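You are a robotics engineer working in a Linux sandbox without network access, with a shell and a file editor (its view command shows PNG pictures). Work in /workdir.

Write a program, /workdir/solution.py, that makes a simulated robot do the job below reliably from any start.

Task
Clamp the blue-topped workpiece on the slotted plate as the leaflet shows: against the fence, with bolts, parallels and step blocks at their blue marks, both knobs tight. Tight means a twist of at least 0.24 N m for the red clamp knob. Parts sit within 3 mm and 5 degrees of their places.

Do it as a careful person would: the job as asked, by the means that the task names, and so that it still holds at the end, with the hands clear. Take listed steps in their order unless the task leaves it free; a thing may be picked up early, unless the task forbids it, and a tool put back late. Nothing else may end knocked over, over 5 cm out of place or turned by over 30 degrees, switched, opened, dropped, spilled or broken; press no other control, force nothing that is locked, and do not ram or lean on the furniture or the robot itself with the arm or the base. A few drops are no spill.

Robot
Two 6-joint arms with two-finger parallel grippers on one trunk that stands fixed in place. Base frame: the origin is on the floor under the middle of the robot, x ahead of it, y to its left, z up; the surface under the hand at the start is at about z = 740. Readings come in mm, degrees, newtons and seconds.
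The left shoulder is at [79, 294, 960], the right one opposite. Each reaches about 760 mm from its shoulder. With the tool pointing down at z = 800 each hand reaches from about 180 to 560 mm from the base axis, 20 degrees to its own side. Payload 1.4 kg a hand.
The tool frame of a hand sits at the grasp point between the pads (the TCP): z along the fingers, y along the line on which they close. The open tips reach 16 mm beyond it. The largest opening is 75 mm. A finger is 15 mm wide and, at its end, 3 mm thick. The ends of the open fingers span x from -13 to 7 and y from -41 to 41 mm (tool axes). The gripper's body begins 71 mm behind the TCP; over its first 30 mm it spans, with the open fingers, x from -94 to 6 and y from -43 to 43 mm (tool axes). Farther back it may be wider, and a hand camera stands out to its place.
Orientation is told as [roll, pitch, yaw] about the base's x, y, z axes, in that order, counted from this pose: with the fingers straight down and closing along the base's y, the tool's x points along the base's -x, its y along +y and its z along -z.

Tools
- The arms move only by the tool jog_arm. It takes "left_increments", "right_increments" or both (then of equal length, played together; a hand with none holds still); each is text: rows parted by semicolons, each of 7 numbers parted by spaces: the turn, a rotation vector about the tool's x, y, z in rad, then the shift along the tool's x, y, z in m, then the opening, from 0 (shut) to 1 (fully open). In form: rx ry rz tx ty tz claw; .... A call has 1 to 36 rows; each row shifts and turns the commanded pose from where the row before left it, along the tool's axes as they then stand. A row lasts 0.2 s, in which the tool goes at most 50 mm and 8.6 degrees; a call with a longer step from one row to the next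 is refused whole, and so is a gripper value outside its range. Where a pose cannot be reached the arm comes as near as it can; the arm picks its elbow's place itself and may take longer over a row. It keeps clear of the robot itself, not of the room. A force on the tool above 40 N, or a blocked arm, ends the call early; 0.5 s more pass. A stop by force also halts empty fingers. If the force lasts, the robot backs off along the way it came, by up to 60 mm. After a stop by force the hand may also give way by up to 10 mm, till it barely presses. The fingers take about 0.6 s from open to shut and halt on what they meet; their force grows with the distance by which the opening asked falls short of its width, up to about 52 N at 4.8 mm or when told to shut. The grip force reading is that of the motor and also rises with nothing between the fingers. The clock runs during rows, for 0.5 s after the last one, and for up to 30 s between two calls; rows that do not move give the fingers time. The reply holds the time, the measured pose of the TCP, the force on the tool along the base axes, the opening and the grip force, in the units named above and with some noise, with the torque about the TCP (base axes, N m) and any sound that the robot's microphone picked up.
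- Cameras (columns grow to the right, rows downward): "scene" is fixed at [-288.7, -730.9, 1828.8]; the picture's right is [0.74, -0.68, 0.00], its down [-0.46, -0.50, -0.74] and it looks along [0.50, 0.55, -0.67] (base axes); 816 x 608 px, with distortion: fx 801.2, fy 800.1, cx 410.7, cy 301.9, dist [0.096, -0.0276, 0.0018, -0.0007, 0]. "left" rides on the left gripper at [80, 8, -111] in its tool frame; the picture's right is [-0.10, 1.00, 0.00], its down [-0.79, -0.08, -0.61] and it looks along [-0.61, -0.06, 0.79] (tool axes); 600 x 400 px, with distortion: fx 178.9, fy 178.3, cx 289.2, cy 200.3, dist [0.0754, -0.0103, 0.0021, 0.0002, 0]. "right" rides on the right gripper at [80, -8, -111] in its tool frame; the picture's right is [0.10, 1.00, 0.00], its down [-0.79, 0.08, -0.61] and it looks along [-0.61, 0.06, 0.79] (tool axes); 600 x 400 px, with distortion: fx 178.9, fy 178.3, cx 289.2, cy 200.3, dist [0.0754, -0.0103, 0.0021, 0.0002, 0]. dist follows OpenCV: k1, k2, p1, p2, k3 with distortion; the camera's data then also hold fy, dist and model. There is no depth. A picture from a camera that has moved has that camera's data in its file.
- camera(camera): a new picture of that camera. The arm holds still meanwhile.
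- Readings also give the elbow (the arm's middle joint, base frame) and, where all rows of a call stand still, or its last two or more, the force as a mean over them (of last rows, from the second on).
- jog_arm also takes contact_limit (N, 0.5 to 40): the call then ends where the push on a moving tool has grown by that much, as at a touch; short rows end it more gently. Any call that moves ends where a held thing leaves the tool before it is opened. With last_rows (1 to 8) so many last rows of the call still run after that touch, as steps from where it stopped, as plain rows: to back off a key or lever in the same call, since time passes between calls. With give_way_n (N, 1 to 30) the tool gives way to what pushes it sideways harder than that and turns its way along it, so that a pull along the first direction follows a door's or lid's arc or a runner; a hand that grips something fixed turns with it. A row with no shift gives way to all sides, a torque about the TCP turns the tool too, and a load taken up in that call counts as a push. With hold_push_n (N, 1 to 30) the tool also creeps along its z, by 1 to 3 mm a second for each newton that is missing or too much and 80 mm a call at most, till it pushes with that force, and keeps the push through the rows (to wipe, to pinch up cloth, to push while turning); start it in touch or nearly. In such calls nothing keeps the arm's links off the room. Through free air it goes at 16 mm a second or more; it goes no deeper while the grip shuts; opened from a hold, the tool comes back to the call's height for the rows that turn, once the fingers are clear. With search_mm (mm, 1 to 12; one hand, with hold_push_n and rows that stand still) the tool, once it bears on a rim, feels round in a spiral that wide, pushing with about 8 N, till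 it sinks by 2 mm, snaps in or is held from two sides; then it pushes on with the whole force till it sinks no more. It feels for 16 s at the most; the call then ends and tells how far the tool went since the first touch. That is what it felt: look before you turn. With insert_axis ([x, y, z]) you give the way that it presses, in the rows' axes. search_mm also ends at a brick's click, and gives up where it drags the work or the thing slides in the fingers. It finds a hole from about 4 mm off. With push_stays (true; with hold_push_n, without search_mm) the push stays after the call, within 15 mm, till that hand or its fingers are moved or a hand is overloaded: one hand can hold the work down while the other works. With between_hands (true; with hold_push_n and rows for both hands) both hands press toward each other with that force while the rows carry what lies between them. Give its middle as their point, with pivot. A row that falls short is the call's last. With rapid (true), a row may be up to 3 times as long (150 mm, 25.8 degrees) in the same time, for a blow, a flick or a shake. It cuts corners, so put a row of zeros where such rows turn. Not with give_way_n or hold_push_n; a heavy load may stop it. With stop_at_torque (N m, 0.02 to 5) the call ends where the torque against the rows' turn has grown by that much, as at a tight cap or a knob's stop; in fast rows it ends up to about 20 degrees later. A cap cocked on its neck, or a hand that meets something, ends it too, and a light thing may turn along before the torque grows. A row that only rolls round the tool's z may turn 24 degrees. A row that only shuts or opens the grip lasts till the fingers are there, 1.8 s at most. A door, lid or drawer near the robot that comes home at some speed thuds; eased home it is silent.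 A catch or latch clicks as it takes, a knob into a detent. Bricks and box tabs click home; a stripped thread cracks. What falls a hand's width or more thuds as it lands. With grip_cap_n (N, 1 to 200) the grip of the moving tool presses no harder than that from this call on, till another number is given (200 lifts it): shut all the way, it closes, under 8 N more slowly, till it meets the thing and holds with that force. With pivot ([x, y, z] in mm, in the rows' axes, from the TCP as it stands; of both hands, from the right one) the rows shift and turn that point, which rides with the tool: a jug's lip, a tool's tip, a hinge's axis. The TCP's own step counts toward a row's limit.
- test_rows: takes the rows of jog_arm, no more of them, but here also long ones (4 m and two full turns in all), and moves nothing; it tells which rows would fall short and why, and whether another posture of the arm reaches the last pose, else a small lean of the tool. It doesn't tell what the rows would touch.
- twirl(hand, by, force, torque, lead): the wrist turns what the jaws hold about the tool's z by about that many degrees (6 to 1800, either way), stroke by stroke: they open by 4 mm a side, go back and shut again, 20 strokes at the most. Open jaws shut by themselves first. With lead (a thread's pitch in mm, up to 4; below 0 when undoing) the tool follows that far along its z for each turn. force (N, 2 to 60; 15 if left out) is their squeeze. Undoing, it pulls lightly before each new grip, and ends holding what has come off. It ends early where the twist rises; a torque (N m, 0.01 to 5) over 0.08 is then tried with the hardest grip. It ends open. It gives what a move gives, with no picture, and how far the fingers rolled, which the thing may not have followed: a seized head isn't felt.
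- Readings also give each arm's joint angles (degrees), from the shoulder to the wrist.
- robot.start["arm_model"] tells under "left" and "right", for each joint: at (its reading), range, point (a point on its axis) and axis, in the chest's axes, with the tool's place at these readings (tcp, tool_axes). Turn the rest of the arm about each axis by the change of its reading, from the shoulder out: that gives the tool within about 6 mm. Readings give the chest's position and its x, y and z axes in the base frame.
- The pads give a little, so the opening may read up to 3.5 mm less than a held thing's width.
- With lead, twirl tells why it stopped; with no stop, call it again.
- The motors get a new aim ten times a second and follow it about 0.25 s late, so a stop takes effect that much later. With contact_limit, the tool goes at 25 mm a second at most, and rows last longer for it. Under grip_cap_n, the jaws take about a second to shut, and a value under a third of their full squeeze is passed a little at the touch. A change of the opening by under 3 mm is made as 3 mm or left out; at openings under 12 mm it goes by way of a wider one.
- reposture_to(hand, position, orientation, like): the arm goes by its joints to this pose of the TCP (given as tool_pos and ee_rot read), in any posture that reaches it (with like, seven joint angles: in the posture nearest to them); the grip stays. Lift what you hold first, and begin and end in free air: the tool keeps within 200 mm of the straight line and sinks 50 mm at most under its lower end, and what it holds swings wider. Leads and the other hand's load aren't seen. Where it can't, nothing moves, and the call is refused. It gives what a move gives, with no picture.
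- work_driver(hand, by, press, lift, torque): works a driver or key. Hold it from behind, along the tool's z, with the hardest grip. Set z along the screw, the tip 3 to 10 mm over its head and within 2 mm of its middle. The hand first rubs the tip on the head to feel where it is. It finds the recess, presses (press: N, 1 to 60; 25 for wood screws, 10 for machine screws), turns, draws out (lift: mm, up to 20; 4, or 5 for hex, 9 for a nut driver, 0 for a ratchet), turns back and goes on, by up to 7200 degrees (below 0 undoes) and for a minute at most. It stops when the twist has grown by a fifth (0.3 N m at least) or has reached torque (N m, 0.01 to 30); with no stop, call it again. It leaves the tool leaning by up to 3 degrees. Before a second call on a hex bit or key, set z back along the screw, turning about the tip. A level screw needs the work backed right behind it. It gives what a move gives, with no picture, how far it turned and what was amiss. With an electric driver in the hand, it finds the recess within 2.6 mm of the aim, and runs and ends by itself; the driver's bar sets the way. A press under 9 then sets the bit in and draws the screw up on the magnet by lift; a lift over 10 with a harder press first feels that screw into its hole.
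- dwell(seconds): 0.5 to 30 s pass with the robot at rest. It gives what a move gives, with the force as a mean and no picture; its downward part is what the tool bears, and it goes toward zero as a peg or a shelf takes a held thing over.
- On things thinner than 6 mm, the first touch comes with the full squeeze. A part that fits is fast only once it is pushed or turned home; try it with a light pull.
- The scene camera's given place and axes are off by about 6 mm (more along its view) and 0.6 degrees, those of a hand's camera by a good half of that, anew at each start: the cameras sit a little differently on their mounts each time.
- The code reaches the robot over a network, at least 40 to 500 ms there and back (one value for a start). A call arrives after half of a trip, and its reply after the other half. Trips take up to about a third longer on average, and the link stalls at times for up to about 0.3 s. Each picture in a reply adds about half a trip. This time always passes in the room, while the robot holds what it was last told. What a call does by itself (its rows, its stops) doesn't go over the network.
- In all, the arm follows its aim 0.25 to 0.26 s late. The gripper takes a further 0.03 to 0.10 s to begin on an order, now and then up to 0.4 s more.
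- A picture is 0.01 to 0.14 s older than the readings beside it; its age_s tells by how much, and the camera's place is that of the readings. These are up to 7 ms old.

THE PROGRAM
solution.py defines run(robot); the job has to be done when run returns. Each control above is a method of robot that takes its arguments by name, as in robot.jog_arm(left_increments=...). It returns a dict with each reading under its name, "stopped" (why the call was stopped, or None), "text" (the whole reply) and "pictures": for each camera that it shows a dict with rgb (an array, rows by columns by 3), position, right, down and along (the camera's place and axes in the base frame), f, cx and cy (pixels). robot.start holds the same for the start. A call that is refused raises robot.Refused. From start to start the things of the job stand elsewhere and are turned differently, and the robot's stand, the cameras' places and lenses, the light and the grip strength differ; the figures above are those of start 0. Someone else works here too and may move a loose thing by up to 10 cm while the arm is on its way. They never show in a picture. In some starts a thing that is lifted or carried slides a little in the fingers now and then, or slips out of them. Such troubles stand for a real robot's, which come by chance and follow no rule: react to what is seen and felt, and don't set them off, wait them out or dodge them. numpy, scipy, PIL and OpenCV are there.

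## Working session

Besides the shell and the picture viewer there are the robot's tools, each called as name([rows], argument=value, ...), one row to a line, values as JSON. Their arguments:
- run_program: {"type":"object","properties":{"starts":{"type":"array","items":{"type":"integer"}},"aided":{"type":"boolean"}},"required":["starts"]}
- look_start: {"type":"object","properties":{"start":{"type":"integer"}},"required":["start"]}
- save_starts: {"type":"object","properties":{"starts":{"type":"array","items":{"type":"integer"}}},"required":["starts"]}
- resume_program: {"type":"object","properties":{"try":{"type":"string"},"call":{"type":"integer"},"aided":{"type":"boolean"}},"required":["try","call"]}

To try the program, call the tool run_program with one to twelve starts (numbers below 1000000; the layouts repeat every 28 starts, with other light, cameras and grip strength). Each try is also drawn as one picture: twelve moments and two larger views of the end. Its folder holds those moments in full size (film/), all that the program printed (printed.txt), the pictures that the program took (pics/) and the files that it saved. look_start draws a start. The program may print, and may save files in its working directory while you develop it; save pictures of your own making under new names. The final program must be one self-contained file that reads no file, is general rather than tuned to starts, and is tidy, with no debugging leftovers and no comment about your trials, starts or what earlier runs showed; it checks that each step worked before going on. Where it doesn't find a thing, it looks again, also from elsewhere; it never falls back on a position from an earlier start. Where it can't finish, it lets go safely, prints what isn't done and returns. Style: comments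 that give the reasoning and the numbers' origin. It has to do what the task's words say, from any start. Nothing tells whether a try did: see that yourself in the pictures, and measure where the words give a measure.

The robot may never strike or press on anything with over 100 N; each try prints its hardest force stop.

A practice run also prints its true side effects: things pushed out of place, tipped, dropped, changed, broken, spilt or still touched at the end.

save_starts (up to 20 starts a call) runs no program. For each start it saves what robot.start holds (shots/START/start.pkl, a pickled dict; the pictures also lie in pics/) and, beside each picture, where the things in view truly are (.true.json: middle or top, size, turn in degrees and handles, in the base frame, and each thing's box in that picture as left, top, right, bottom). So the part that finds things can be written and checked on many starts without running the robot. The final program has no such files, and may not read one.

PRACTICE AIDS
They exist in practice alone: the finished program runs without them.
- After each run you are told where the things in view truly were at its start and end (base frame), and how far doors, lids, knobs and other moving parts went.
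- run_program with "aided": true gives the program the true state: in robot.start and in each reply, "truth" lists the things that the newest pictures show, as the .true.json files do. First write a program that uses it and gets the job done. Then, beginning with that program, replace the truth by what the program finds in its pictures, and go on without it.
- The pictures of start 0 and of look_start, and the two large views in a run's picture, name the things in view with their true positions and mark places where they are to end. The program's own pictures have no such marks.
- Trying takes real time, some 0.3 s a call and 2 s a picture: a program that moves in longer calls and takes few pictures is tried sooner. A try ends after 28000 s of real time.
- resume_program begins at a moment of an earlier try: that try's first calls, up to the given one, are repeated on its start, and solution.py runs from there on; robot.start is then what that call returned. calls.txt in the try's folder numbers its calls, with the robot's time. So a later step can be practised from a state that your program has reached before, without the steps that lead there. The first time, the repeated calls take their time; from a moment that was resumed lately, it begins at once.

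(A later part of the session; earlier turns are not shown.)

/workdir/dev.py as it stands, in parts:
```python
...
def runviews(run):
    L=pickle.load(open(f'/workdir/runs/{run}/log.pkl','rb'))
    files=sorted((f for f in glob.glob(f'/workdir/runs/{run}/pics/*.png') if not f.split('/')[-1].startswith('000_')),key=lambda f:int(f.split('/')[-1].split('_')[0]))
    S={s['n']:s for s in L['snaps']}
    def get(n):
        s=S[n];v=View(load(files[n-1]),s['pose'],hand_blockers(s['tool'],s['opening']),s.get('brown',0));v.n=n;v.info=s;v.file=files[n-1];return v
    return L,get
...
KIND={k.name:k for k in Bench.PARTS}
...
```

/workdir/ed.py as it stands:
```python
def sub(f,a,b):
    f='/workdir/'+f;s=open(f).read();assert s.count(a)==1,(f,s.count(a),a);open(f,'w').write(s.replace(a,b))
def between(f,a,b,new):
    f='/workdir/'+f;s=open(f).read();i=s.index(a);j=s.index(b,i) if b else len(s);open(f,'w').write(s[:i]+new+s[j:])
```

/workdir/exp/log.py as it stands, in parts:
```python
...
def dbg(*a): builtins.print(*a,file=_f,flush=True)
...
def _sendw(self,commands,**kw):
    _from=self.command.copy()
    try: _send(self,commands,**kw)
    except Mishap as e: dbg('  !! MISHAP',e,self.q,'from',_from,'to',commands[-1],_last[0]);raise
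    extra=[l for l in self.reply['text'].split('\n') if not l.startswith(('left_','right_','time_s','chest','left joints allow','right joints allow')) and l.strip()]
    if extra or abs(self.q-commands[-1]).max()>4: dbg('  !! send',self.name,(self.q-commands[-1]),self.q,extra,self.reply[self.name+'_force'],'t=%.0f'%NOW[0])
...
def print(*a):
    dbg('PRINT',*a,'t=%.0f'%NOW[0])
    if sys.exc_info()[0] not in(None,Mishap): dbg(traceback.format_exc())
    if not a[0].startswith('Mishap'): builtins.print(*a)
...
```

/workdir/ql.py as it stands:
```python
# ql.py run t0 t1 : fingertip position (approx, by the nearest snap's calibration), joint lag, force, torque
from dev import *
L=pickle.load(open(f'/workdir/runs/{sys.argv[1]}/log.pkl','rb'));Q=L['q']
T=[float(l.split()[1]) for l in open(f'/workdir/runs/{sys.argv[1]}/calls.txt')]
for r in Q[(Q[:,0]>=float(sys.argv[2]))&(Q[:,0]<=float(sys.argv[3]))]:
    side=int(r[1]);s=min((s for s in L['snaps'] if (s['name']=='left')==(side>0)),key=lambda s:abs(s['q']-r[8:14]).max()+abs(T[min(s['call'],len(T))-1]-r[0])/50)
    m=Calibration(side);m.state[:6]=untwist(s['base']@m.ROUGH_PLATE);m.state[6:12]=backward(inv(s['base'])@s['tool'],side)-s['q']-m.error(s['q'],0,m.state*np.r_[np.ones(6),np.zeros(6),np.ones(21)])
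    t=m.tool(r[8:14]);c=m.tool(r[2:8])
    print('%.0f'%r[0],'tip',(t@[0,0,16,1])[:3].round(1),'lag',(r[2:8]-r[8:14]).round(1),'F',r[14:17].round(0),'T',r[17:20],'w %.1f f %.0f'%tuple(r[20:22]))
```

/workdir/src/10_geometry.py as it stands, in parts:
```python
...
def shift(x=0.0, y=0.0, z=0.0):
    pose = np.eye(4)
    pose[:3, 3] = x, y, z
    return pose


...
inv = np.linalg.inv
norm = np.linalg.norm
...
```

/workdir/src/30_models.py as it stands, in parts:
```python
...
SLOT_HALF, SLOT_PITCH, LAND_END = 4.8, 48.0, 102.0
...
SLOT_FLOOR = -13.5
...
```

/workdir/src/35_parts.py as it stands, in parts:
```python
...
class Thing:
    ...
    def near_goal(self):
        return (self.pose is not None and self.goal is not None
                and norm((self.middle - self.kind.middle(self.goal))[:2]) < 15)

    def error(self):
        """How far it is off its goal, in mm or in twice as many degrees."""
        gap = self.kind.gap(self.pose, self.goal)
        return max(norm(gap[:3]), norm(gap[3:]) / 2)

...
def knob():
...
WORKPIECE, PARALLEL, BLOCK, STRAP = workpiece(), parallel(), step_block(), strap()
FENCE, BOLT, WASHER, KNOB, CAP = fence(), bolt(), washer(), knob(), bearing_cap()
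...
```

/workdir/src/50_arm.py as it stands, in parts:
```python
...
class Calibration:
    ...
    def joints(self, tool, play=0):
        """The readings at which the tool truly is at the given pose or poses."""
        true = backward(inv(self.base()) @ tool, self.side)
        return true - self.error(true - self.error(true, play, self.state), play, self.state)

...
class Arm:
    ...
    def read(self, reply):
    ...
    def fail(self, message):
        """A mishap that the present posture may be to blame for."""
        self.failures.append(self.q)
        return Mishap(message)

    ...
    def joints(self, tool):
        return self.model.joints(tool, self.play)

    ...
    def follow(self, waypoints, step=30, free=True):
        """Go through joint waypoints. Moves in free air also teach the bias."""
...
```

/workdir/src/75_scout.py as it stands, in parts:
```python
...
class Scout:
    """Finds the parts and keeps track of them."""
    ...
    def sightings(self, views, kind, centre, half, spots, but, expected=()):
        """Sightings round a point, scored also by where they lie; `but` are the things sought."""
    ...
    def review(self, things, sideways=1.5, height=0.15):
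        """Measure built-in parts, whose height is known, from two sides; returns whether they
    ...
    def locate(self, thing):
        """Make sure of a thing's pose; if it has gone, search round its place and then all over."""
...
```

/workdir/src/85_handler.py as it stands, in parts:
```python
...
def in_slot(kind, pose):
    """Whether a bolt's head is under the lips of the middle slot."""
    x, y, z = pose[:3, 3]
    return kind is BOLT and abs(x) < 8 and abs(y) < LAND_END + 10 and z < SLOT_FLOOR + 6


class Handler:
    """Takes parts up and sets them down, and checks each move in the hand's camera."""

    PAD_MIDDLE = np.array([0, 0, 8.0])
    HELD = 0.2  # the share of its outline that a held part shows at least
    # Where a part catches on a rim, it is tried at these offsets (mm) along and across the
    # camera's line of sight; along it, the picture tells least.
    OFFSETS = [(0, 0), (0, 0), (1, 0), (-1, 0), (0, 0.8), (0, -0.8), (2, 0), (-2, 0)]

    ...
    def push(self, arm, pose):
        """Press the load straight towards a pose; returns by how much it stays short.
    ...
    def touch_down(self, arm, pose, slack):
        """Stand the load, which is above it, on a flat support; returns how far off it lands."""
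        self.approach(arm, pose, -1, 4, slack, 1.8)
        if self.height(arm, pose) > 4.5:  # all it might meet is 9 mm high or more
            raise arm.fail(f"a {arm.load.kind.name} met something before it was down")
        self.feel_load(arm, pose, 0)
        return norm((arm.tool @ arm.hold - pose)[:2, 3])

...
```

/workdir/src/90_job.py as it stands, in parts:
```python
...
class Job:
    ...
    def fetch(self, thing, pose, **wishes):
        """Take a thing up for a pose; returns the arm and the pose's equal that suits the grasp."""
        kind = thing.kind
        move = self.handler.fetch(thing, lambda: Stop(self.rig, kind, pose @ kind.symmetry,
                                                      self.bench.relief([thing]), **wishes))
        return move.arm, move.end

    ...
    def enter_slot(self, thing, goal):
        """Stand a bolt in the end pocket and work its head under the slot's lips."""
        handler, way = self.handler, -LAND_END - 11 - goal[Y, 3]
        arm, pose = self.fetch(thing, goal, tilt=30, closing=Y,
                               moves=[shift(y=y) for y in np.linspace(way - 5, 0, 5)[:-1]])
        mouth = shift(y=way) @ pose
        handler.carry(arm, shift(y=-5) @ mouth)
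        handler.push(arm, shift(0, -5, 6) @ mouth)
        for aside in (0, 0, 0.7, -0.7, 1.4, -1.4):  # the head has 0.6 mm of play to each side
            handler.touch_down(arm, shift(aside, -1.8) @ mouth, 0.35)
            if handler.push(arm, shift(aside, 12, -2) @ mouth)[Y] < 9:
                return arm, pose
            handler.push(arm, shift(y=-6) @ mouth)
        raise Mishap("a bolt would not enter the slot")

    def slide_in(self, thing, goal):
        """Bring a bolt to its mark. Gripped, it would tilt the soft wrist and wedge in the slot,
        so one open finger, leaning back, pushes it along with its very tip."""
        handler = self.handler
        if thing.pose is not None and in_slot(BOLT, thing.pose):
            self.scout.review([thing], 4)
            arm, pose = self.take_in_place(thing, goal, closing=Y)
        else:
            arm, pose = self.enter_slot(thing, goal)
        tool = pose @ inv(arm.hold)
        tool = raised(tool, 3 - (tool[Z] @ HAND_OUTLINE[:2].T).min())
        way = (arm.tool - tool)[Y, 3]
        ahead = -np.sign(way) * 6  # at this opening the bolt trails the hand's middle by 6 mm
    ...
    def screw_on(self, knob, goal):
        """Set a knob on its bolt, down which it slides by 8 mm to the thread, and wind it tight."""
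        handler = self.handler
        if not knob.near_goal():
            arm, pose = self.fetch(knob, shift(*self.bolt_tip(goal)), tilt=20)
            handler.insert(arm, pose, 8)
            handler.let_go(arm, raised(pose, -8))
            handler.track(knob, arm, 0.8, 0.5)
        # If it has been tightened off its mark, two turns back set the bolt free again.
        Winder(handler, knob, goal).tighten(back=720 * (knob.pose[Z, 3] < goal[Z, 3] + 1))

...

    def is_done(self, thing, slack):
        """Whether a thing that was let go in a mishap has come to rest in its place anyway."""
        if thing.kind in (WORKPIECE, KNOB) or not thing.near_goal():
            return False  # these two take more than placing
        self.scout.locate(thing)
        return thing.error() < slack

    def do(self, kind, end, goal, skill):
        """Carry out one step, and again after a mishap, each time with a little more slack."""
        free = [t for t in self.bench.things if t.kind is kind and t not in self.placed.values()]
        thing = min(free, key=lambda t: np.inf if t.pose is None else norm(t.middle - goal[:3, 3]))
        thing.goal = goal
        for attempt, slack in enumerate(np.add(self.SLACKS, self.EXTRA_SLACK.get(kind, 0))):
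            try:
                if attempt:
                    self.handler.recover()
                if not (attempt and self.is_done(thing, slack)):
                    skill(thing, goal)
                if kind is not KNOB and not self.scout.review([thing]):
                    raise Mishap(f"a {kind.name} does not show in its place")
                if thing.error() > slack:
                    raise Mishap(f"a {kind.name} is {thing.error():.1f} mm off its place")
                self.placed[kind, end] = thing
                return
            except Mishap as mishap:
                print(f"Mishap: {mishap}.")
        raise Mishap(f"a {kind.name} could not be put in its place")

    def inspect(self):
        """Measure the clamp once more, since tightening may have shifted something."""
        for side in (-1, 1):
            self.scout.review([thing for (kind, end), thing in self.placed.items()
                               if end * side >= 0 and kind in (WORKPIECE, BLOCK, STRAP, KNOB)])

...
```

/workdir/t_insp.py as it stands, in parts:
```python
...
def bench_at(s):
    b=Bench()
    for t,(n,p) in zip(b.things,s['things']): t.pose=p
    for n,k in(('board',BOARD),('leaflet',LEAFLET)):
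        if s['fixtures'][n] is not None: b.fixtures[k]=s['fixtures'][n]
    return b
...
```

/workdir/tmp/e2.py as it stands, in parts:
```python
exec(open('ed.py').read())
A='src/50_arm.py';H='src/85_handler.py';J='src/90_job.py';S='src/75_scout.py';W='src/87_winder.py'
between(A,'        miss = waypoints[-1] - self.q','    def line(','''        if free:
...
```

```bash
cd /workdir && grep -hE "^RES|^PRINT" runs/040_start{68,60,58,76}/dbg.txt
```

```text
RES 6 7 2 -3.7>5.5(true 1,7 T2) 3.4>4.3(true 0,6 T2) -0.3>8.0(true 1,9 T1) 2.1>0.9(true 2,3 T2) 1.2>8.5(true 1,9 T1)
RES 9 7 2 -1.7>5.3(true 1,6 T1) 3.4>5.0(true 1,6 T1) 0.3>6.4(true 1,8 T1) 3.3>6.2(true 1,7 T1) 2.5>6.3(true 1,8 T1)
RES 9 11 2 -0.9>7.3(true 1,8 T1) 4.2>8.5(true 1,10 T1) -0.8>10.6(true 1,12 T1) 2.3>7.9(true 1,9 T1) 0.8>9.4(true 1,10 T1)
RES 7 9 0.5 -1.2>12.4(true 1,13 T1) 3.4>12.9(true 1,14 T1) -0.7>11.8(true 1,13 T0) 2.2>11.4(true 1,12 T0) 0.5>9.6(true 1,10 T1)
PRINT Stopping: dev stop. t=484
RES 6 7 2 2.8>-0.2(true 3,2 T3) 4.2>-0.4(true 3,2 T3) 0.7>9.2(true 1,10 T1) 2.6>-0.3(true 3,2 T3) 2.0>9.9(true 1,11 T1)
RES 9 7 2 0.2>11.3(true 1,12 T1) 4.7>-0.4(true 3,2 T3) 0.6>9.0(true 1,10 T1) 2.7>8.7(true 1,10 T1) 3.0>-0.3(true 3,2 T3)
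RES 9 11 2 -0.1>12.9(true 1,14 T1) 5.0>-0.3(true 3,2 T3) 1.7>12.7(true 1,14 T1) 2.6>-0.3(true 3,2 T3) 2.7>-0.3(true 2,2 T3)
RES 7 9 0.5 -0.8>11.8(true 1,13 T1) 5.8>-0.3(true 3,2 T3) 1.1>13.1(true 1,14 T0) 1.5>13.1(true 1,14 T0) 0.9>14.1(true 1,15 T1)
PRINT Stopping: dev stop. t=666
PRINT Mishap: a bolt does not sit in the fingers as it should. t=154
RES 6 7 2 -4.1>7.0(true -1,7 T1) 3.0>6.8(true -1,7 T1) -0.2>5.1(true -1,6 T1) 1.3>6.1(true 0,6 T1) 0.5>7.0(true -1,7 T1)
PRINT Mishap: a bolt does not sit in the fingers as it should. t=366
RES 6 7 2 -3.7>6.1(true -1,5 T1) 2.1>3.8(true -1,5 T2) -0.8>1.1(true -1,2 T2) 2.2>7.0(true 1,8 T1) 1.1>4.9(true -1,5 T1)
RES 9 7 2 -1.8>7.0(true -1,8 T1) 3.3>7.5(true -1,8 T1) -0.5>7.1(true -1,7 T1) 1.6>8.1(true -1,9 T1) -0.8>5.9(true -1,6 T2)
RES 9 11 2 -1.4>9.0(true 0,9 T1) 4.1>7.5(true 0,8 T1) -0.4>9.1(true 0,9 T1) 0.7>9.5(true 0,10 T1) 1.1>7.3(true -1,8 T1)
RES 7 9 0.5 -2.3>5.8(true -1,6 T1) 1.7>5.0(true -1,5 T1) 0.3>5.6(true -1,6 T1) 1.4>6.5(true 0,7 T1) 1.8>7.0(true 0,7 T1)
PRINT Stopping: dev stop. t=758
RES 6 7 2 -4.8>0.3(true -4,2 T2) 2.6>0.9(true 3,1 T2) -1.3>7.7(true 1,8 T1) 1.9>6.7(true 1,6 T1) 0.3>7.5(true 1,7 T1)
RES 9 7 2 -1.9>6.7(true 1,7 T1) 4.1>6.9(true 0,7 T1) -1.1>8.2(true 1,8 T0) 1.6>7.8(true 1,8 T0) 0.3>9.9(true 1,9 T0)
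RES 9 11 2 -1.4>8.5(true 0,8 T0) 2.5>7.3(true 1,7 T0) -0.5>8.8(true 1,9 T0) 2.0>8.7(true 1,8 T0) 0.7>10.1(true 1,10 T1)
RES 7 9 0.5 -0.3>1.5(true 1,2 T1) 3.7>8.0(true 1,8 T1) -1.4>8.8(true 1,8 T1) 0.6>1.5(true 2,1 T1) 0.1>7.9(true 1,7 T1)
PRINT Stopping: dev stop. t=628
```

```bash
cd /workdir && sed -n '/^class Sighting/,/^def find_leaflet/p' src/45_finder.py; grep -n "def matches" -A8 src/35_parts.py
```

```text
class Sighting:
    """A guess at a part's pose, refined and scored in the views that show it best."""

    def __init__(self, views, kind, guess, basis, others, odds=0.0):
        self.views = views = closest_views(views, kind.middle(guess), others)
        # The guess may be turned about the part's middle rather than about its foot.
        swing = np.cross(kind.solid.middle, np.radians(basis[3:]), axisb=0, axisc=0)
        self.fit = Fit(views, kind.solid, guess, basis + np.vstack([swing, 0 * swing]), others)
        self.kind, self.pose, self.middle = kind, self.fit.pose, kind.middle(self.fit.pose)
        self.contrast = paint_contrast(views, kind.patch(self.pose), kind.paint, self.pose, others)
        if kind.shiny:
            self.contrast += 0.5 * paint_contrast(views, kind.shiny, bright_steel, self.pose, others)
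        # Most parts stand upright, so other attitudes must be clearly better to win; most of all
        # one that leans with nothing known to lean on, or whose sides hardly show.
        if kind.levelled(self.pose)[1] > 6:
            gap = min(solid.distance(apply(inv(pose) @ self.pose, kind.skin)).min() for solid, pose in others)
            odds -= (0.1 if gap < 6 else 0.19) + 0.12 * (kind.painted is None)
        elif (self.pose @ kind.symmetry)[:, Z, Z].max() < 0.9:
            odds -= 0.08
        self.score = self.contrast + self.fit.support + odds


def closest_views(views, point, others, count=3):
    around = point + 8 * np.vstack([np.eye(3), -np.eye(2, 3)])
    ranked = sorted((norm(view.eye - point) / view.sees(around, others).mean().clip(1e-3), i)
                    for i, view in enumerate(views))
    return [views[i] for cost, i in ranked[:count] if cost < min(600, 2.2 * ranked[0][0])]


def paint_contrast(views, patch, paint, pose, others):
    corners = apply(pose, np.vstack(patch))
    half = 1.2 * norm(corners - corners.mean(0), axis=1).max() + 6
    results = [Window(view, corners.mean(0), half, paint, others).contrast(patch, pose)
               for view in views]
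    return sum(c * share for c, share in results) / max(sum(share for _, share in results), 0.6)


def crowding(views, kind, pose, others):
    """The share of the table round a part that is covered by unknown things."""
    reach = kind.solid.radius + 14
    points = level_grid((-reach, reach), (-reach, reach), 3, TABLE) + kind.middle(pose) * [1, 1, 0]
    gap = norm(points[:, :, None, :2] - apply(pose, kind.skin)[::3, :2], axis=-1).min(-1)
    covered, weight = mosaic(views, points, not_table, [*others, (kind.solid, pose)])
    ring = (gap > 5) & (gap < 14) & (weight > 0)
    return (covered[ring].sum() + 5) / (ring.sum() + 25)


def paint_spots(views, paint, patch, attitudes, points, others, count):
    """Places on a sheet of points where the paint looks like the patch does from above."""
    image, weight = mosaic(views, points, paint, others)
    image = np.where(weight > 0, image, 0.3).astype(np.float32)
    cell = points[1, 0, 0] - points[0, 0, 0]
    outlines = [[apply(pose, piece)[:, 1::-1] / cell for piece in patch] for pose in attitudes]
    match = np.max([cv2.filter2D(image, -1, template(*stencil(o, 45))) for o in outlines], 0)
    # Tall parts smear when views are merged, so a plain blot of their size counts as well.
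    width = np.ptp(np.vstack(outlines[0]), axis=0).min()
    match += cv2.GaussianBlur(image, (0, 0), width / 3) - cv2.GaussianBlur(image, (0, 0), 1.5 * width)
    peak = (match >= cv2.dilate(match, np.ones((15, 15), np.uint8))) & (match > 0.2)
    peak &= cv2.erode(np.uint8(weight > 0), np.ones((3, 3), np.uint8)) > 0
    return points[peak][np.argsort(-match[peak])[:count]]


def pose_guesses(views, kind, ground, others, spots):
    """Poses on the sheet of points `ground` whose silhouettes fit the kind's paint; best first."""
    guesses = []
    for rest in kind.rests:
        patch = kind.patch(rest)
        offset = apply(rest, np.vstack(patch)).mean(0)
        alike = (rest @ kind.symmetry @ inv(rest))[:, 2, 2] > 0.99
        attitudes = turn(Z, np.arange(0, 360 / alike.sum(), 9)) @ shift(*-offset) @ rest
        sheet = ground + [0, 0, offset[2]]
        for spot in paint_spots(views, kind.paint, patch, attitudes, sheet, others, spots):
            for view in closest_views(views, spot, others, 1):
                window = Window(view, spot, 1.2 * kind.solid.radius + 8, kind.paint, others)
                slid = [window.slide(patch, pose) for pose in shift(*spot) @ attitudes]
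                scores, poses = map(np.array, zip(*slid))
                scores *= (scores >= np.roll(scores, 1)) & (scores >= np.roll(scores, -1))
                for i in np.argsort(-scores)[:min(2, (scores > 0.25).sum())]:
                    near = closest_views(views, kind.middle(poses[i]), others)
                    guesses.append((paint_contrast(near, patch, kind.paint, poses[i], others), poses[i]))
    return [pose for _, pose in sorted(guesses, key=lambda guess: -guess[0])]


def find(views, kind, ground, others, spots, expected=(), seats=()):
    """Sightings of parts of a kind, each at a place of its own; the best first.

    `expected` are poses from earlier sightings, `seats` those that a socket or peg prescribes.
    """
    guesses = [*expected, *pose_guesses(views, kind, ground, others, spots)[:6 + spots]]
    found = [Sighting(views, kind, pose, flat_doubt(pose, 2.5, 4, 2), others) for pose in guesses]
    for pose in [s.pose for s in sorted(found, key=lambda s: -s.score)[:4]]:
        # A part may also lean on something, or lie higher.
        free = Sighting(views, kind, pose, flat_doubt(pose, 3, 4, 4, 9), others)
        level, lean = kind.levelled(free.pose)
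        found += [Sighting(views, kind, level, flat_doubt(level, 2, 2, 2), others)] + [free] * int(lean > 6)
        # A knob's silhouette hardly tells which way its lobes point.
        if kind is KNOB:
            found += [Sighting(views, kind, turned, flat_doubt(turned, 2.5, 4, 2), others)
                      for turned in pose @ turn(Z, [-15, 15] if abs(pose[Z, Z]) > 0.99 else [22.5])]
    found += [Sighting(views, kind, pose, flat_doubt(pose, 1.5, 1, 1), others, 0.25) for pose in seats]
    apart = []
    for sighting in sorted(found, key=lambda sighting: -sighting.score):
        if all(norm(sighting.middle - other.middle) > 16 for other in apart):
            apart.append(sighting)
    return apart
111:    def matches(self, pose, others):
112-        """How many of the other poses are much the same as `pose`."""
113-        return sum(norm(self.gap(pose, other)) < 8 for other in others)
114-
115-
116-class Thing:
117-    def __init__(self, kind, pose=None):
118-        self.kind, self.pose = kind, pose  # no pose: it is not found, or it is in a hand
119-        self.goal = None  # where it is to be built in, once that is settled
```

```bash
cd /workdir && awk '/STEP knob -1/{f=1} f' runs/039_start82/dbg.txt | grep -vE "^     (load|grip|settle)|^    snap|   wind|!! send" | cut -c1-200 | head -60
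```

```text
STEP knob -1
  review bolt (0.2 -42.5 -13.8 yaw -90.3 tilt 0.3) err [0.1 0.4 0.2] yaw 1
   sightings knob [234, 235] 0.30+0.31 [-131. -142.  -18.]
  inspect knob None  cpu 105
   sightings knob [236, 237, 238] 0.44+0.61 [-131. -144.  -20.] | 0.36+0.17 [ -48. -121.    7.] | 0.30+0.11 [   1. -120.    7.] | 0.19+0.16 [-114. -149.  -14.]
   sightings knob [239, 240] 0.67+0.52 [-131. -143.  -20.] | 0.48+0.12 [-129. -164.  -16.]
  inspect knob (-131.5 -143.2 -10.0 yaw 25.9 tilt 179.9) err [-0.5 -0.2  0. ] yaw 0 T180 cpu 110
 pick knob left cost 11.6 w 30 tilt 8 q [65. 64. 56. 58. 81. 68.] hold [  0.   0.  -2. -10.  -2. 157.] to (-45.0 240.0 -10.0 yaw 30.0 tilt 180.0)
     sight c=0.50 s=0.58 n=109
   track knob (-131.3 -144.0 -9.9 yaw 25.9 tilt 179.9) moved [-0.2  0.7 -0.  -0.  -0.  -0. ] err [-0.4 -0.9  0.1] yaw 0 T180
     sight c=0.56 s=0.54 n=109
   track knob (-131.9 -144.1 -9.9 yaw 26.0 tilt 179.9) moved [-0.6 -0.1 -0.  -0.  -0.  -0. ] err [-0.9 -1.1  0.1] yaw -0 T180
   see_load  (-131.6 -146.8 43.6 yaw 26.4 tilt 179.0) err [ 0.2 -0.8  0.6] yaw 0 T179
   see_load  (-41.6 240.7 10.6 yaw 29.7 tilt 179.5) err [ 0.4 -0.2  0.6] yaw -0 T180
   see_load  (-40.6 237.9 -4.2 yaw 30.2 tilt 178.6) err [ 0.7 -0.2 -0.2] yaw 0 T178
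  approach ->-0.5 (-45.2 239.1 -10.5 yaw 30.2 tilt 179.7) F [-2.1, 0.2, 5.8]
  feel_load (-44.3 238.6 -9.9 yaw 29.9 tilt 179.6) err [0.7 0.5 0.1] yaw 0 T180
  touch_down off 1.6 (-44.3 238.6 -9.9 yaw 29.9 tilt 179.6) aim (-45.0 240.0 -10.0 yaw 30.0 tilt 180.0)
     sight c=0.49 s=0.57 n=109
   track knob (-44.3 238.6 -10.0 yaw 30.0 tilt 180.0) moved [-0.4  0.5 -0.  -0.  -0.  -0. ] err [-0.3  0.6  0. ] yaw 0 T180
   sightings knob [248, 249] 0.65+0.53 [-44. 239. -20.]
  inspect knob (-44.1 238.5 -9.9 yaw 33.1 tilt 180.0) err [-0.1  0.5  0.1] yaw 0 T180 cpu 116
 pick knob left cost 9.6 w 30 tilt 52 q [-11.  24. 149.   5.  37. -91.] hold [ -8.  -0.   3. -10.  52. -21.] to (25.0 260.0 -15.0 yaw 0.0 tilt 90.0)
     sight c=0.58 s=0.60 n=93
   track knob (-43.8 238.4 -9.8 yaw 32.7 tilt 180.0) moved [ 0.2  0.2 -0.1 -0.  -0.   0. ] err [0.2 0.4 0.2] yaw 0 T180
     sight c=0.62 s=0.50 n=90
   track knob (-43.9 237.9 -9.6 yaw 32.6 tilt 180.0) moved [-0.3  0.4 -0.2  0.   0.   0. ] err [ 0.1 -0.1  0.4] yaw -0 T180
   see_load  (-43.3 237.7 45.2 yaw 122.9 tilt 179.9) err [ 0.7 -0.3  0.2] yaw -0 T180
   see_load  (25.6 259.4 3.9 yaw 0.6 tilt 89.9) err [0.7 0.4 0.9] yaw -0 T90
   see_load  (29.1 261.5 -9.4 yaw -1.1 tilt 90.3) err [0.1 0.6 0.5] yaw -0 T90
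  approach ->0.0 (25.8 259.2 -14.9 yaw 1.7 tilt 89.4) F [-0.5, 1.1, 2.3]
  feel_load (26.8 259.3 -15.1 yaw 1.5 tilt 89.4) err [0.8 1.3 0. ] yaw -0 T89
  touch_down off 1.9 (26.8 259.3 -15.1 yaw 1.5 tilt 89.4) aim (25.0 260.0 -15.0 yaw 0.0 tilt 90.0)
     sight c=0.43 s=0.32 n=89
   track knob (28.0 258.7 -15.0 yaw -1.6 tilt 90.0) moved [ 0.6 -1.3  0.5 -1.5 -0.6  0. ] err [-9.3  0.7  0. ] yaw 0 T90
   sightings knob [257, 258] 0.73+0.41 [ 37. 249. -14.]
  inspect knob (37.0 258.8 -13.9 yaw 0.6 tilt 91.5) err [0.3 0.8 0.8] yaw -0 T90 cpu 121
 pick knob left cost 5.0 w 30 tilt 18 q [ 27.  36. 118.  26. 106. -60.] hold [  11.    0.    9. -130.  -26.  100.] to (-48.8 233.5 -23.2 yaw -152.3 tilt 49.0)
     sight c=0.73 s=0.30 n=97
   track knob (36.8 258.3 -13.9 yaw 2.0 tilt 91.5) moved [ 0.  -0.   0.5  0.7  1.3 -0. ] err [0.3 0.3 0.8] yaw -0 T90
     sight c=0.70 s=0.24 n=95
   track knob (36.9 259.1 -13.9 yaw 1.2 tilt 91.5) moved [-0.  -0.  -0.8 -0.4 -0.7  0. ] err [0.3 1.1 0.8] yaw -0 T90
   see_load  (38.8 258.5 39.5 yaw -3.5 tilt 91.3) err [0.  0.5 1.3] yaw -0 T90
   see_load  (-48.0 231.9 -3.3 yaw -152.5 tilt 48.9) err [ 0.7 -0.5  0.3] yaw -0 T48
   see_load  (-44.2 231.7 -18.6 yaw -153.3 tilt 48.8) err [ 0.5  0.2 -0. ] yaw -0 T48
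  approach ->-1.0 (-49.0 234.0 -24.2 yaw -152.1 tilt 49.0) F [-2.9, 1.2, 6.5]
  feel_load (-49.2 233.0 -23.2 yaw -152.2 tilt 49.0) err [-0.3 -0.5  0.3] yaw -0 T48
  touch_down off 0.6 (-49.2 233.0 -23.2 yaw -152.2 tilt 49.0) aim (-48.8 233.5 -23.2 yaw -152.3 tilt 49.0)
     sight c=0.81 s=0.41 n=68
   track knob (-47.9 234.4 -23.2 yaw -152.6 tilt 49.0) moved [-1.3  0.   1.4 -0.3 -0.1 -0. ] err [ 0.9 -0.1  0.4] yaw -0 T49
   sightings knob [266, 267] 0.77+0.37 [-45. 241. -16.]
  inspect knob (-48.5 234.3 -23.2 yaw -151.1 tilt 49.0) err [ 0.2 -0.1  0.4] yaw -0 T49 cpu 125
 pick knob left cost 2.5 w 30 tilt 34 q [ -9.  42. 120.  39.  63.  46.] hold [   1.    0.   19. -172.  -34.   23.] to (-0.1 -42.6 64.2 yaw 90.0 tilt 0.0)
     sight c=0.75 s=0.61 n=117
   track knob (-48.5 234.4 -23.2 yaw -151.8 tilt 49.0) moved [-0.  -0.1  0.1 -0.5 -0.2 -0. ] err [0.2 0.  0.4] yaw -0 T49
     sight c=0.76 s=0.59 n=116
   track knob (-48.7 234.6 -23.2 yaw -152.3 tilt 49.0) moved [ 0.  -0.2  0.1 -0.4 -0.1 -0. ] err [0.1 0.2 0.4] yaw -0 T49
   see_load  (-46.3 235.6 29.3 yaw -152.9 tilt 49.9) err [ 0.6  0.3 -0.2] yaw -0 T49
   see_load  (2.1 -41.0 83.7 yaw 90.7 tilt 0.2) err [ 0.1 -1.  -0.3] yaw 0 T1
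   see_load  (1.9 -43.8 67.9 yaw 89.7 tilt 0.6) err [ 0.9 -0.7 -0.1] yaw 0 T2
```

```bash
cd /workdir && python - <<'E'
from ed import *
between('src/90_job.py',"        for aside in (0, 0, 0.7, -0.7, 1.4, -1.4):","    def slide_in(",'''        # The head has only 0.6 mm of play to each side, but pressed against the land's end it
        # snaps in as it is drawn past. It trails the soft arm by some 5 mm.
        for aside in (8, -11, 13, -13):
            handler.touch_down(arm, shift(y=-1.8) @ mouth, 0.5)
            sweep = ((0, 7), (-aside, 7), (aside, 7), (-aside / 2, 7), (0, 10), (0, 15))
            tools = np.array([shift(x, y, -0.7) @ mouth @ inv(arm.hold) for x, y in sweep])
            arm.follow(arm.joints(tools), 2, free=False)
            if (arm.tool @ arm.hold - mouth)[Y, 3] > 4.5:
                return arm, pose
            handler.push(arm, shift(y=-9) @ mouth)
        raise arm.fail("a bolt would not enter the slot")

''')
between('src/90_job.py',"    def is_done(self, thing, slack):","    def do(self",'''    def is_done(self, thing, slack):
        """After a mishap: look for a thing that was left on the plate; it may have fallen, or
        have come to rest in its place anyway."""
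        if thing.near_goal() or in_slot(thing.kind, thing.pose):
            self.scout.locate(thing)
        # The workpiece and the knobs take more than placing.
        return thing.kind not in (WORKPIECE, KNOB) and thing.near_goal() and thing.error() < slack

''')
sub('src/90_job.py',"if thing.pose is not None and in_slot(BOLT, thing.pose):","if in_slot(BOLT, thing.pose):")
sub('src/90_job.py','''        if not knob.near_goal():
            arm, pose = self.fetch(knob''','''        if knob.near_goal() and knob.pose[Z, Z] > 0.9:
            self.scout.review([knob], height=1.5)
        else:
            arm, pose = self.fetch(knob''')
between('src/85_handler.py','    x, y, z = pose[:3, 3]\n','class Handler','''    return (kind is BOLT and pose is not None and pose[Z, Z] > 0.95
            and (abs(pose[:3, 3] - [0, 0, SLOT_FLOOR]) < [8, LAND_END + 10, 6]).all())


''')
E
cat > t_inplace.py <<'E'
# would `inspect` find each part again where it was built in?
from t_insp import *
import collections
R=collections.defaultdict(list)
for run in sys.argv[1:]:
  L,get=runviews(run);txt=open(f'runs/{run}/dbg.txt').read()
  for m in re.finditer(r'snap (\d+) .*\n(?:  !!.*\n)*    snap (\d+) .*\n  review ([a-z ]+) \(([-\d.]+) ([-\d.]+) ([-\d.]+).*\nDONE',txt):
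    k=KIND[m.group(3)];vs=[get(int(m.group(i))) for i in(1,2)];b=bench_at(vs[0].info);b.begun=True;sc=Scout(types.SimpleNamespace(bench=b))
    t=min((t for t in b.things if t.kind is k and t.pose is not None),key=lambda t:norm(t.pose[:2,3]-[float(m.group(4)),float(m.group(5))]))
    t.goal=t.pose;S=sc.sightings(vs,k,t.middle,35,2,[t],[t.pose,t.goal]);sc.views_of=lambda *a:vs;sc.inspect(t,.9,[])
    R[k.name].append('%.2f%s'%(S[0].score if S else 0,'N' if t.pose is None else '' if t.error()<2.5 else '(%.0f)'%t.error()))
for k,v in R.items(): print(k,*v)
E
export OMP_NUM_THREADS=1; python t_inplace.py 039_start{82,60,62,58,59,65,68,72}
```

```text
bolt 1.17 1.17 1.16 1.23 1.32 1.32 1.19 1.29 1.19 0.92 1.04 1.38 1.44 1.20 1.27 1.18
fence 1.53 1.62 1.52 1.64 1.39(4) 1.57 1.64 1.56
parallel 1.42 1.47 1.27 1.59 0.96 1.06 1.42 1.37 1.10 0.52N 1.19 1.28 1.43 1.52 1.35 1.47
workpiece 1.30 1.23 1.29 1.17 1.02 1.10 1.36 1.17
step block 1.39 1.06 1.46 1.00 1.49 1.18 1.26 1.32 1.25 1.11 1.26 0.95 1.47 1.07 1.26 1.10
strap 1.29 1.18 1.30 1.14 1.31 1.32 1.34 1.17 1.03 1.15 1.23 1.06 1.42 0.99 1.08 1.16
washer 1.43 1.32 1.21 1.28 1.29 1.38 1.26 1.39 0.96 1.27 1.00 1.23 1.44 1.47 1.14 1.27
knob 1.34 1.37 1.30 1.27 1.35 1.28 1.30 1.37 1.22 1.35 1.31 1.31 1.36 1.32 1.31 1.39
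```

```bash
cd /workdir && awk '/STEP step block 1/{f=1} /DONE step block 1/{f=0} f' runs/039_start65/dbg.txt | grep -vE "^     (load|sight)|^    snap|   wind|!! MISHAP|sightings (strap|bear)" | cut -c1-210 | head -48; python ql.py 039_start65 1045 1066 | cut -c1-170
```

```text
STEP step block 1
   sightings step block [212, 213] 0.74+0.66 [262. 283. -10.] | 0.56+0.11 [260. 295. -22.] | 0.18+0.06 [288. 282. -23.]
  inspect step block (258.5 283.3 -30.0 yaw 54.5 tilt 0.0) err [-1.5  2.3  0.5] yaw -0 cpu 92
 pick step block left cost 11.5 w 27 tilt 60 q [-12.  81.  34.  10.  48. -25.] hold [ 19.  -9.  34. -91. -91.  52.] to (0.0 78.2 0.0 yaw 90.0 tilt 0.0)
     grip 43.0 -> 42.0
   track step block (261.4 286.3 -30.1 yaw 54.5 tilt 0.0) moved [ 4.1 -0.6 -0.1 -0.   0.  -0. ] err [1.4 5.3 0.4] yaw -0
   track step block (262.1 288.2 -30.2 yaw 54.5 tilt 0.1) moved [ 1.9  0.5 -0.  -0.   0.  -0. ] err [2.1 7.2 0.3] yaw -1
     settle 2 [ -2.36  -0.19 -17.97  -0.57   1.19   0.15] ()
  !! HALT the left arm was stopped (stopped in row 12 (left hand): the force on the tool passed its limit at 40 N (the readings are from after the stop); the commanded pose is now the measured one) [-12.71  86.
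PRINT Mishap: the left arm was stopped (stopped in row 12 (left hand): the force on the tool passed its limit at 40 N (the readings are from after the stop); the commanded pose is now the measured one). t=1064
  !! send left [0.06 0.95 0.92 0.29 0.   0.01] [-12.63  80.22  27.12  24.11  48.01 -25.09] ['stops so far: 1, the hardest at 40 N'] [-10.6, -3.0, -1.8] t=1067
  !! send left [-0.2   1.   -0.94  0.22 -0.22 -0.16] [-6.89 61.85 62.32 -5.89 69.5  -7.1 ] ['stops so far: 1, the hardest at 40 N'] [9.4, 1.7, -0.7] t=1069
  !! send left [-0.3   1.05  0.86  0.11 -0.69 -0.21] [  0.81  59.02  63.01  -6.39 101.31  12.32] ['stops so far: 1, the hardest at 40 N'] [-0.6, 0.6, -2.4] t=1072
   sightings step block [216, 217] 0.47+0.39 [260. 283. -10.] | 0.17+0.15 [216. 299.  -8.] | 0.32+0.08 [272. 297. -18.] | 0.11+0.13 [238. 295. -23.]
  inspect step block None  cpu 95
  !! send left [ 0.29 -0.8   0.68 -0.77  0.91  0.34] [ -9.99  65.49  50.09   5.79  54.69 -18.9 ] ['stops so far: 1, the hardest at 40 N'] [-7.2, -1.7, 0.7] t=1077
  !! send left [-0.27  0.89 -0.06  0.18 -0.46 -0.21] [  0.49  60.13  62.01  -5.9  101.3   12.3 ] ['stops so far: 1, the hardest at 40 N'] [15.2, 0.7, -2.6] t=1080
   sightings step block [218, 219] 0.78+0.53 [260. 283.  -9.] | 0.60+0.21 [273. 280. -20.] | 0.45+0.09 [257. 296. -21.]
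  inspect step block (258.4 283.1 -30.0 yaw 54.6 tilt 0.0) err [-1.6  2.1  0.5] yaw -0 cpu 97
 pick step block left cost 13.4 w 27 tilt 60 q [-12.  81.  35.  10.  48. -25.] hold [ 19.  -9.  34. -91. -91.  52.] to (0.0 78.2 0.0 yaw 90.0 tilt 0.0)
  !! send left [-0.25  0.9   0.05  0.1  -0.48 -0.21] [  0.51  60.14  62.12  -5.99 101.27  12.3 ] ['stops so far: 1, the hardest at 40 N'] [7.8, 0.1, -1.0] t=1086
     grip 43.0 -> 42.0
  !! send left [ 0.25 -2.11  2.97 -1.83  0.87  0.5 ] [-11.96  75.13  34.35  15.74  48.7  -24.5 ] ['stops so far: 1, the hardest at 40 N'] [-14.0, -4.1, 1.4] t=1088
   track step block (261.3 286.2 -30.1 yaw 55.1 tilt 0.1) moved [ 4.2 -0.6 -0.1 -0.  -0.   0.6] err [1.3 5.2 0.4] yaw 0
  !! send left [ 0.26  0.47 -0.25  0.29  0.27 -0.17] [-12.51  82.2   29.12  14.83  48.08 -24.19] ['stops so far: 1, the hardest at 40 N'] [9.7, 1.5, -0.7] t=1091
   track step block (264.6 287.2 -30.0 yaw 54.6 tilt 0.1) moved [ 2.7 -2.1  0.2 -0.   0.  -0.6] err [4.5 6.2 0.5] yaw -0
  !! send left [ 0.19  1.39  0.04  0.51 -0.46 -0.09] [-12.58  80.    29.41  14.61  48.46 -24.1 ] ['stops so far: 1, the hardest at 40 N'] [8.8, 1.6, -3.6] t=1092
  !! send left [ 0.16 -1.52  1.46 -0.05 -0.34  0.11] [-12.61  80.21  30.83  13.73  48.79 -24.5 ] ['stops so far: 1, the hardest at 40 N'] [-9.1, -3.1, 1.3] t=1094
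     settle 2 [ 1.39 -0.45 -1.94 -0.34  0.56 -0.57] ()
  !! send left [ 0.24 -2.62  6.63 -2.5   0.76  0.27] [-12.69  84.7   28.41  14.3   48.5  -25.09] ['stops so far: 1, the hardest at 40 N'] [-20.8, -4.6, 1.9] t=1096
  !! HALT the left arm was stopped (stopped in row 1 (left hand): the force on the tool passed its limit at 40 N (the readings are from after the stop); the commanded pose is now the measured one) [-12.65  85.3
PRINT Mishap: the left arm was stopped (stopped in row 1 (left hand): the force on the tool passed its limit at 40 N (the readings are from after the stop); the commanded pose is now the measured one). t=1097
  !! send left [ 0.03  0.23  1.34 -0.61  0.   -0.01] [-12.59  78.5   27.7   22.29  48.5  -25.01] ['stops so far: 2, the hardest at 40 N'] [-6.5, -1.4, -1.1] t=1100
  !! send left [-0.26  0.58 -1.21  0.05 -0.44 -0.25] [-2.92 67.73 49.92 -4.09 85.6   2.81] ['stops so far: 2, the hardest at 40 N'] [6.8, 0.2, 0.7] t=1103
  !! send left [-0.24 -1.23 -0.1  -0.46 -0.53 -0.17] [-2.69 68.42 51.7  -4.4  85.59  2.8 ] ['stops so far: 2, the hardest at 40 N'] [3.0, -0.6, 2.5] t=1105
   sightings step block [222, 223] 0.78+0.67 [262. 283. -10.] | 0.61+0.13 [256. 291. -24.] | 0.36+0.10 [270. 301. -12.] | 0.47+0.18 [278. 285. -13.]
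  inspect step block (258.0 283.5 -30.0 yaw 53.9 tilt 0.1) err [-2.   2.5  0.5] yaw -1 cpu 101
 pick step block left cost 16.1 w 27 tilt 60 q [-12.  82.  33.  11.  48. -25.] hold [ 19.  -9.  34. -91. -91.  52.] to (0.0 78.2 0.0 yaw 90.0 tilt 0.0)
  !! send left [-0.2  -1.16 -0.02 -0.48 -0.52 -0.16] [-2.64 68.49 51.78 -4.41 85.61  2.8 ] ['stops so far: 2, the hardest at 40 N'] [1.6, 0.9, 1.9] t=1110
     grip 43.0 -> 42.0
  !! send left [ 0.2  -0.89  0.86  0.16  0.56  0.41] [-12.13  77.68  31.29  19.    48.01 -25.31] ['stops so far: 2, the hardest at 40 N'] [-12.3, -3.8, 1.0] t=1112
   track step block (263.5 286.0 -30.0 yaw 54.9 tilt 0.1) moved [ 5.2 -2.9 -0.  -0.   0.   0.9] err [3.5 5.  0.5] yaw -0
  !! send left [ 0.24 -1.8   2.19 -0.39 -0.48 -0.42] [-12.48  81.52  27.61  16.    48.27 -24.62] ['stops so far: 2, the hardest at 40 N'] [-9.8, -1.9, 2.3] t=1115
   track step block (266.8 288.3 -30.3 yaw 55.9 tilt 0.1) moved [ 3.8 -1.3 -0.3  0.   0.   1. ] err [6.8 7.3 0.2] yaw 1
  !! HALT the left arm was stopped (stopped in row 2 (left hand): the force on the tool passed its limit at 40 N (the readings are from after the stop); the commanded pose is now the measured one) [-12.52  85.1
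PRINT Mishap: the left arm was stopped (stopped in row 2 (left hand): the force on the tool passed its limit at 40 N (the readings are from after the stop); the commanded pose is now the measured one). t=1117
  !! send left [ 0.17  0.74  2.86 -0.89  0.03  0.01] [-12.39  80.92  27.72  20.42  48.9  -24.48] ['stops so far: 3, the hardest at 40 N'] [-23.2, -5.9, -2.1] t=1119
  !! send left [-0.24 -0.12 -1.4   0.51 -0.31 -0.49] [-3.06 60.51 62.85 -8.04 85.49  2.41] ['stops so far: 3, the hardest at 40 N'] [6.9, 0.9, 0.7] t=1122
1046 tip [257.8 276.5  41.2] lag [ 0.1  1.  -0.6 -0.3 -0.6  0.1] F [-1. -0.  0.] T [0.1  0.09 0.07] w 42.0 f 0
1049 tip [252.8 271.7  60.6] lag [-0.4 -1.2  0.4 -0.5 -0.8 -0.4] F [12.  1.  0.] T [0.   0.16 0.11] w 42.0 f 0
1054 tip [252.6 272.4  61.2] lag [-0.3 -1.1  0.3 -0.4 -0.6 -0.4] F [ 9.  1. -2.] T [-0.01  0.12  0.04] w 42.0 f 0
1056 tip [261.6 296.9  58. ] lag [-0.1  1.6 -1.5  1.6 -0.6 -0.5] F [-19.  -4.   0.] T [ 0.02 -0.1   0.05] w 42.0 f 0
1058 tip [261.  297.2  18.2] lag [-0.2  1.7 -2.2  1.4 -0.5 -0.4] F [-13.  -4.   1.] T [ 0.04 -0.04  0.08] w 42.0 f 0
1060 tip [266.9 299.2  41.2] lag [-0.1 -0.   0.3 -0.4  0.3  0.1] F [-11.  -3.   1.] T [ 0.01 -0.07  0.02] w 42.0 f 0
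1060 tip [265.1 297.8  40.4] lag [-0.1  0.5 -1.2  0.6 -0.2 -0.2] F [ 1.  0. -2.] T [-0.02  0.1   0.01] w 42.0 f 0
```

```bash
cd /workdir && sed -i "s/'left joints allow','right joints allow'))/'left joints allow','right joints allow','stops so far'))/" exp/log.py; awk '/STEP step block 1/{f=1} /DONE step block 1/{f=0} f' runs/039_start65/dbg.txt | grep -E "pick|PRINT|see_load|review|touch_down" | cut -c1-170 | tail -22; echo; awk '/STEP step block -1/{f=1} /DONE step block 1/{f=0} f' runs/039_start60/dbg.txt | grep -E "pick|PRINT|inspect|review|touch_down|STEP|SLID" | cut -c1-170
```

```text
   see_load  (-1.0 77.9 3.1 yaw 89.8 tilt 0.3) err [-5.1  3.8 -0.4] yaw -1 T1
   see_load  (2.1 77.3 4.7 yaw 90.2 tilt 1.2) err [-5.3  4.4 -0.8] yaw -1 T1
  touch_down off 16.2 (15.4 73.2 0.1 yaw 90.0 tilt 1.0) aim (0.0 78.2 0.0 yaw 90.0 tilt 0.0)
   see_load  (2.6 78.1 4.2 yaw 90.2 tilt 0.7) err [ 9.4 -0.7 -0.3] yaw -1
   see_load  (1.9 76.5 5.1 yaw 89.8 tilt 0.9) err [ 8.8 -0.2 -0.4] yaw -1
  touch_down off 17.2 (17.1 76.3 0.1 yaw 89.8 tilt 0.1) aim (0.0 78.2 0.0 yaw 90.0 tilt 0.0)
   see_load SLID (3.3 79.1 3.8 yaw 89.7 tilt 0.8) err [25.5 -1.2 -1.7] yaw -1
   see_load  (1.0 76.6 5.4 yaw 89.5 tilt 0.5) err [25.1 -1.4 -1.1] yaw -1 T1
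   see_load  (0.4 76.5 3.5 yaw 89.5 tilt 0.6) err [24.7 -1.5 -2. ] yaw -1 T1
  touch_down off 1.2 (-1.0 77.6 -1.4 yaw 89.6 tilt 1.2) aim (0.0 78.2 0.0 yaw 90.0 tilt 0.0)
  review step block (-1.1 79.5 -0.0 yaw 90.7 tilt 0.1) err [24.8  0.5  0.5] yaw -0
PRINT Mishap: a step block does not show in its place. t=1229
 pick step block left cost 2.2 w 27 tilt 8 q [20. 46. 78. 45. 90. 25.] hold [  11.   -9.   35. -123. -123.    8.] to (0.0 78.2 0.0 yaw 90.0 tilt 0.0)
   see_load SLID (-28.6 80.7 17.7 yaw 90.6 tilt 0.5) err [ 0.6 -0.3 -0.8] yaw -0 T1
   see_load  (-7.9 76.8 66.6 yaw 89.5 tilt 0.8) err [ 0.4 -0.3 -0.9] yaw 0 T1
   see_load  (0.1 78.3 4.7 yaw 90.2 tilt 0.2) err [ 1.   0.3 -1.8] yaw 0 T1
   see_load  (1.3 78.1 3.2 yaw 90.2 tilt 0.3) err [ 1.2  0.1 -1.3] yaw 0 T1
  touch_down off 1.9 (1.9 78.0 0.1 yaw 90.1 tilt 0.4) aim (0.0 78.2 0.0 yaw 90.0 tilt 0.0)
   see_load  (3.1 76.8 6.9 yaw 89.5 tilt 0.9) err [-0.2 -0.   0.4] yaw -0
   see_load  (2.4 77.1 6.2 yaw 89.5 tilt 0.8) err [ 0.1  0.3 -0.3] yaw -0
  touch_down off 0.4 (-0.4 78.1 0.1 yaw 89.4 tilt 0.1) aim (0.0 78.2 0.0 yaw 90.0 tilt 0.0)
  review step block (-0.8 78.1 -0.1 yaw 89.4 tilt 0.0) err [0.2 0.1 0.4] yaw -1

STEP step block -1
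  inspect step block (118.0 170.8 -29.9 yaw 134.4 tilt 0.3) err [1.1 0.7 0.6] yaw 0 cpu 73
 pick step block left cost 4.0 w 27 tilt 0 q [-1. 56. 68. 54. 88. 49.] hold [ -0.  -9.  37. 127. 127.   0.] to (-125.0 -80.0 -30.0 yaw -30.0 tilt 0.0)
  touch_down off 1.3 (-124.5 -78.8 -30.0 yaw -29.3 tilt 0.1) aim (-125.0 -80.0 -30.0 yaw -30.0 tilt 0.0)
  inspect step block (-124.6 -79.6 -29.8 yaw -28.6 tilt 0.2) err [-0.7 -0.6  0.7] yaw 1 cpu 79
 pick step block left cost 1.1 w 25 tilt 0 q [ 51.  41. 101.  35.  87.  28.] hold [ -22.   -0.   -5. -127.   -0. -127.] to (0.0 -100.7 22.5 yaw 180.0 tilt 90.0)
   see_load SLID (-105.7 -89.1 46.1 yaw 71.2 tilt 90.0) err [ 0.7 -1.   0.2] yaw -0
  touch_down off 2.3 (-0.2 -98.4 22.5 yaw 124.9 tilt 89.7) aim (0.0 -100.7 22.5 yaw 180.0 tilt 90.0)
  touch_down off 1.5 (1.2 -101.6 22.7 yaw -79.8 tilt 90.2) aim (0.0 -100.7 22.5 yaw 180.0 tilt 90.0)
   see_load SLID (1.5 -102.8 27.4 yaw -31.1 tilt 90.7) err [ 0.3 -0.3  0.1] yaw 0
  touch_down off 0.3 (-0.3 -100.6 22.8 yaw -25.6 tilt 90.4) aim (0.0 -100.7 22.5 yaw 180.0 tilt 90.0)
  review step block (-0.5 -100.6 22.4 yaw -78.3 tilt 90.2) err [-0.4 -0.1  0.3] yaw -0
STEP step block 1
  inspect step block None  cpu 83
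  inspect step block None  cpu 87
  inspect step block None  cpu 96
  inspect step block None  cpu 105
PRINT Mishap: a step block was not found. t=1269
  inspect step block None  cpu 113
  inspect step block None  cpu 121
  inspect step block None  cpu 129
  inspect step block (142.4 245.4 -30.0 yaw 80.2 tilt 0.0) err [-158.6  -37.6    0.5] yaw 100 cpu 138
 pick step block left cost 2.0 w 25 tilt 15 q [  4.  55.  76.  46. 103. -90.] hold [ -13.   -0.   30. -178.   -0.  -23.] to (0.0 78.2 0.0 yaw 90.0 tilt 0.0)
PRINT Mishap: the fingers missed a step block. t=1576
  inspect step block None  cpu 140
  inspect step block None  cpu 142
  inspect step block None  cpu 149
  inspect step block None  cpu 157
  inspect step block None  cpu 165
PRINT Mishap: a step block was not found. t=1782
  inspect step block None  cpu 167
  inspect step block None  cpu 173
  inspect step block (299.6 283.0 -30.0 yaw -20.5 tilt 0.3) err [-1.5 -0.1  0.5] yaw -0 cpu 188
 pick step block left cost 10.6 w 25 tilt 60 q [-18.  75.  45.  19.  38. -39.] hold [  26.    0.   27.   -0. -120.   -0.] to (135.0 137.5 -7.5 yaw 180.0 tilt 90.0)
PRINT Mishap: the left arm was stopped (stopped in row 6 (left hand): the held thing left the tool; the commanded pose is now the measured one). t=1985
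  inspect step block None  cpu 191
  inspect step block None  cpu 192
  inspect step block (296.4 279.6 -30.1 yaw -41.1 tilt 0.1) err [-0.6 -0.4  0.4] yaw -0 cpu 203
 pick step block left cost 11.4 w 25 tilt 60 q [-18.  71.  54.  10.  40. -34.] hold [  26.    0.   27.   -0. -120.   -0.] to (135.0 137.5 -7.5 yaw 180.0 tilt 90.0)
  touch_down off 1.8 (133.2 137.3 -7.4 yaw 177.1 tilt 90.0) aim (135.0 137.5 -7.5 yaw 180.0 tilt 90.0)
  inspect step block (133.1 138.1 -7.5 yaw 78.2 tilt 90.0) err [-0.9  0.5  0.5] yaw 1 T90 cpu 208
 pick step block left cost 2.0 w 25 tilt 15 q [-5. 57. 75. 47. 73. 93.] hold [ -13.   -0.   20. -178.   -0.  -23.] to (0.0 78.2 0.0 yaw 90.0 tilt 0.0)
   see_load SLID (128.6 161.7 19.7 yaw -89.2 tilt 1.5) err [ 0.2  0.5 -0.8] yaw -50 T89
  touch_down off 1.6 (1.1 79.3 0.3 yaw 89.6 tilt 0.9) aim (0.0 78.2 0.0 yaw 90.0 tilt 0.0)
  touch_down off 0.6 (0.5 77.9 0.2 yaw 89.8 tilt 0.5) aim (0.0 78.2 0.0 yaw 90.0 tilt 0.0)
  review step block (0.1 77.8 -0.1 yaw 90.0 tilt 0.0) err [ 0.1 -0.2  0.4] yaw 1 T90
```

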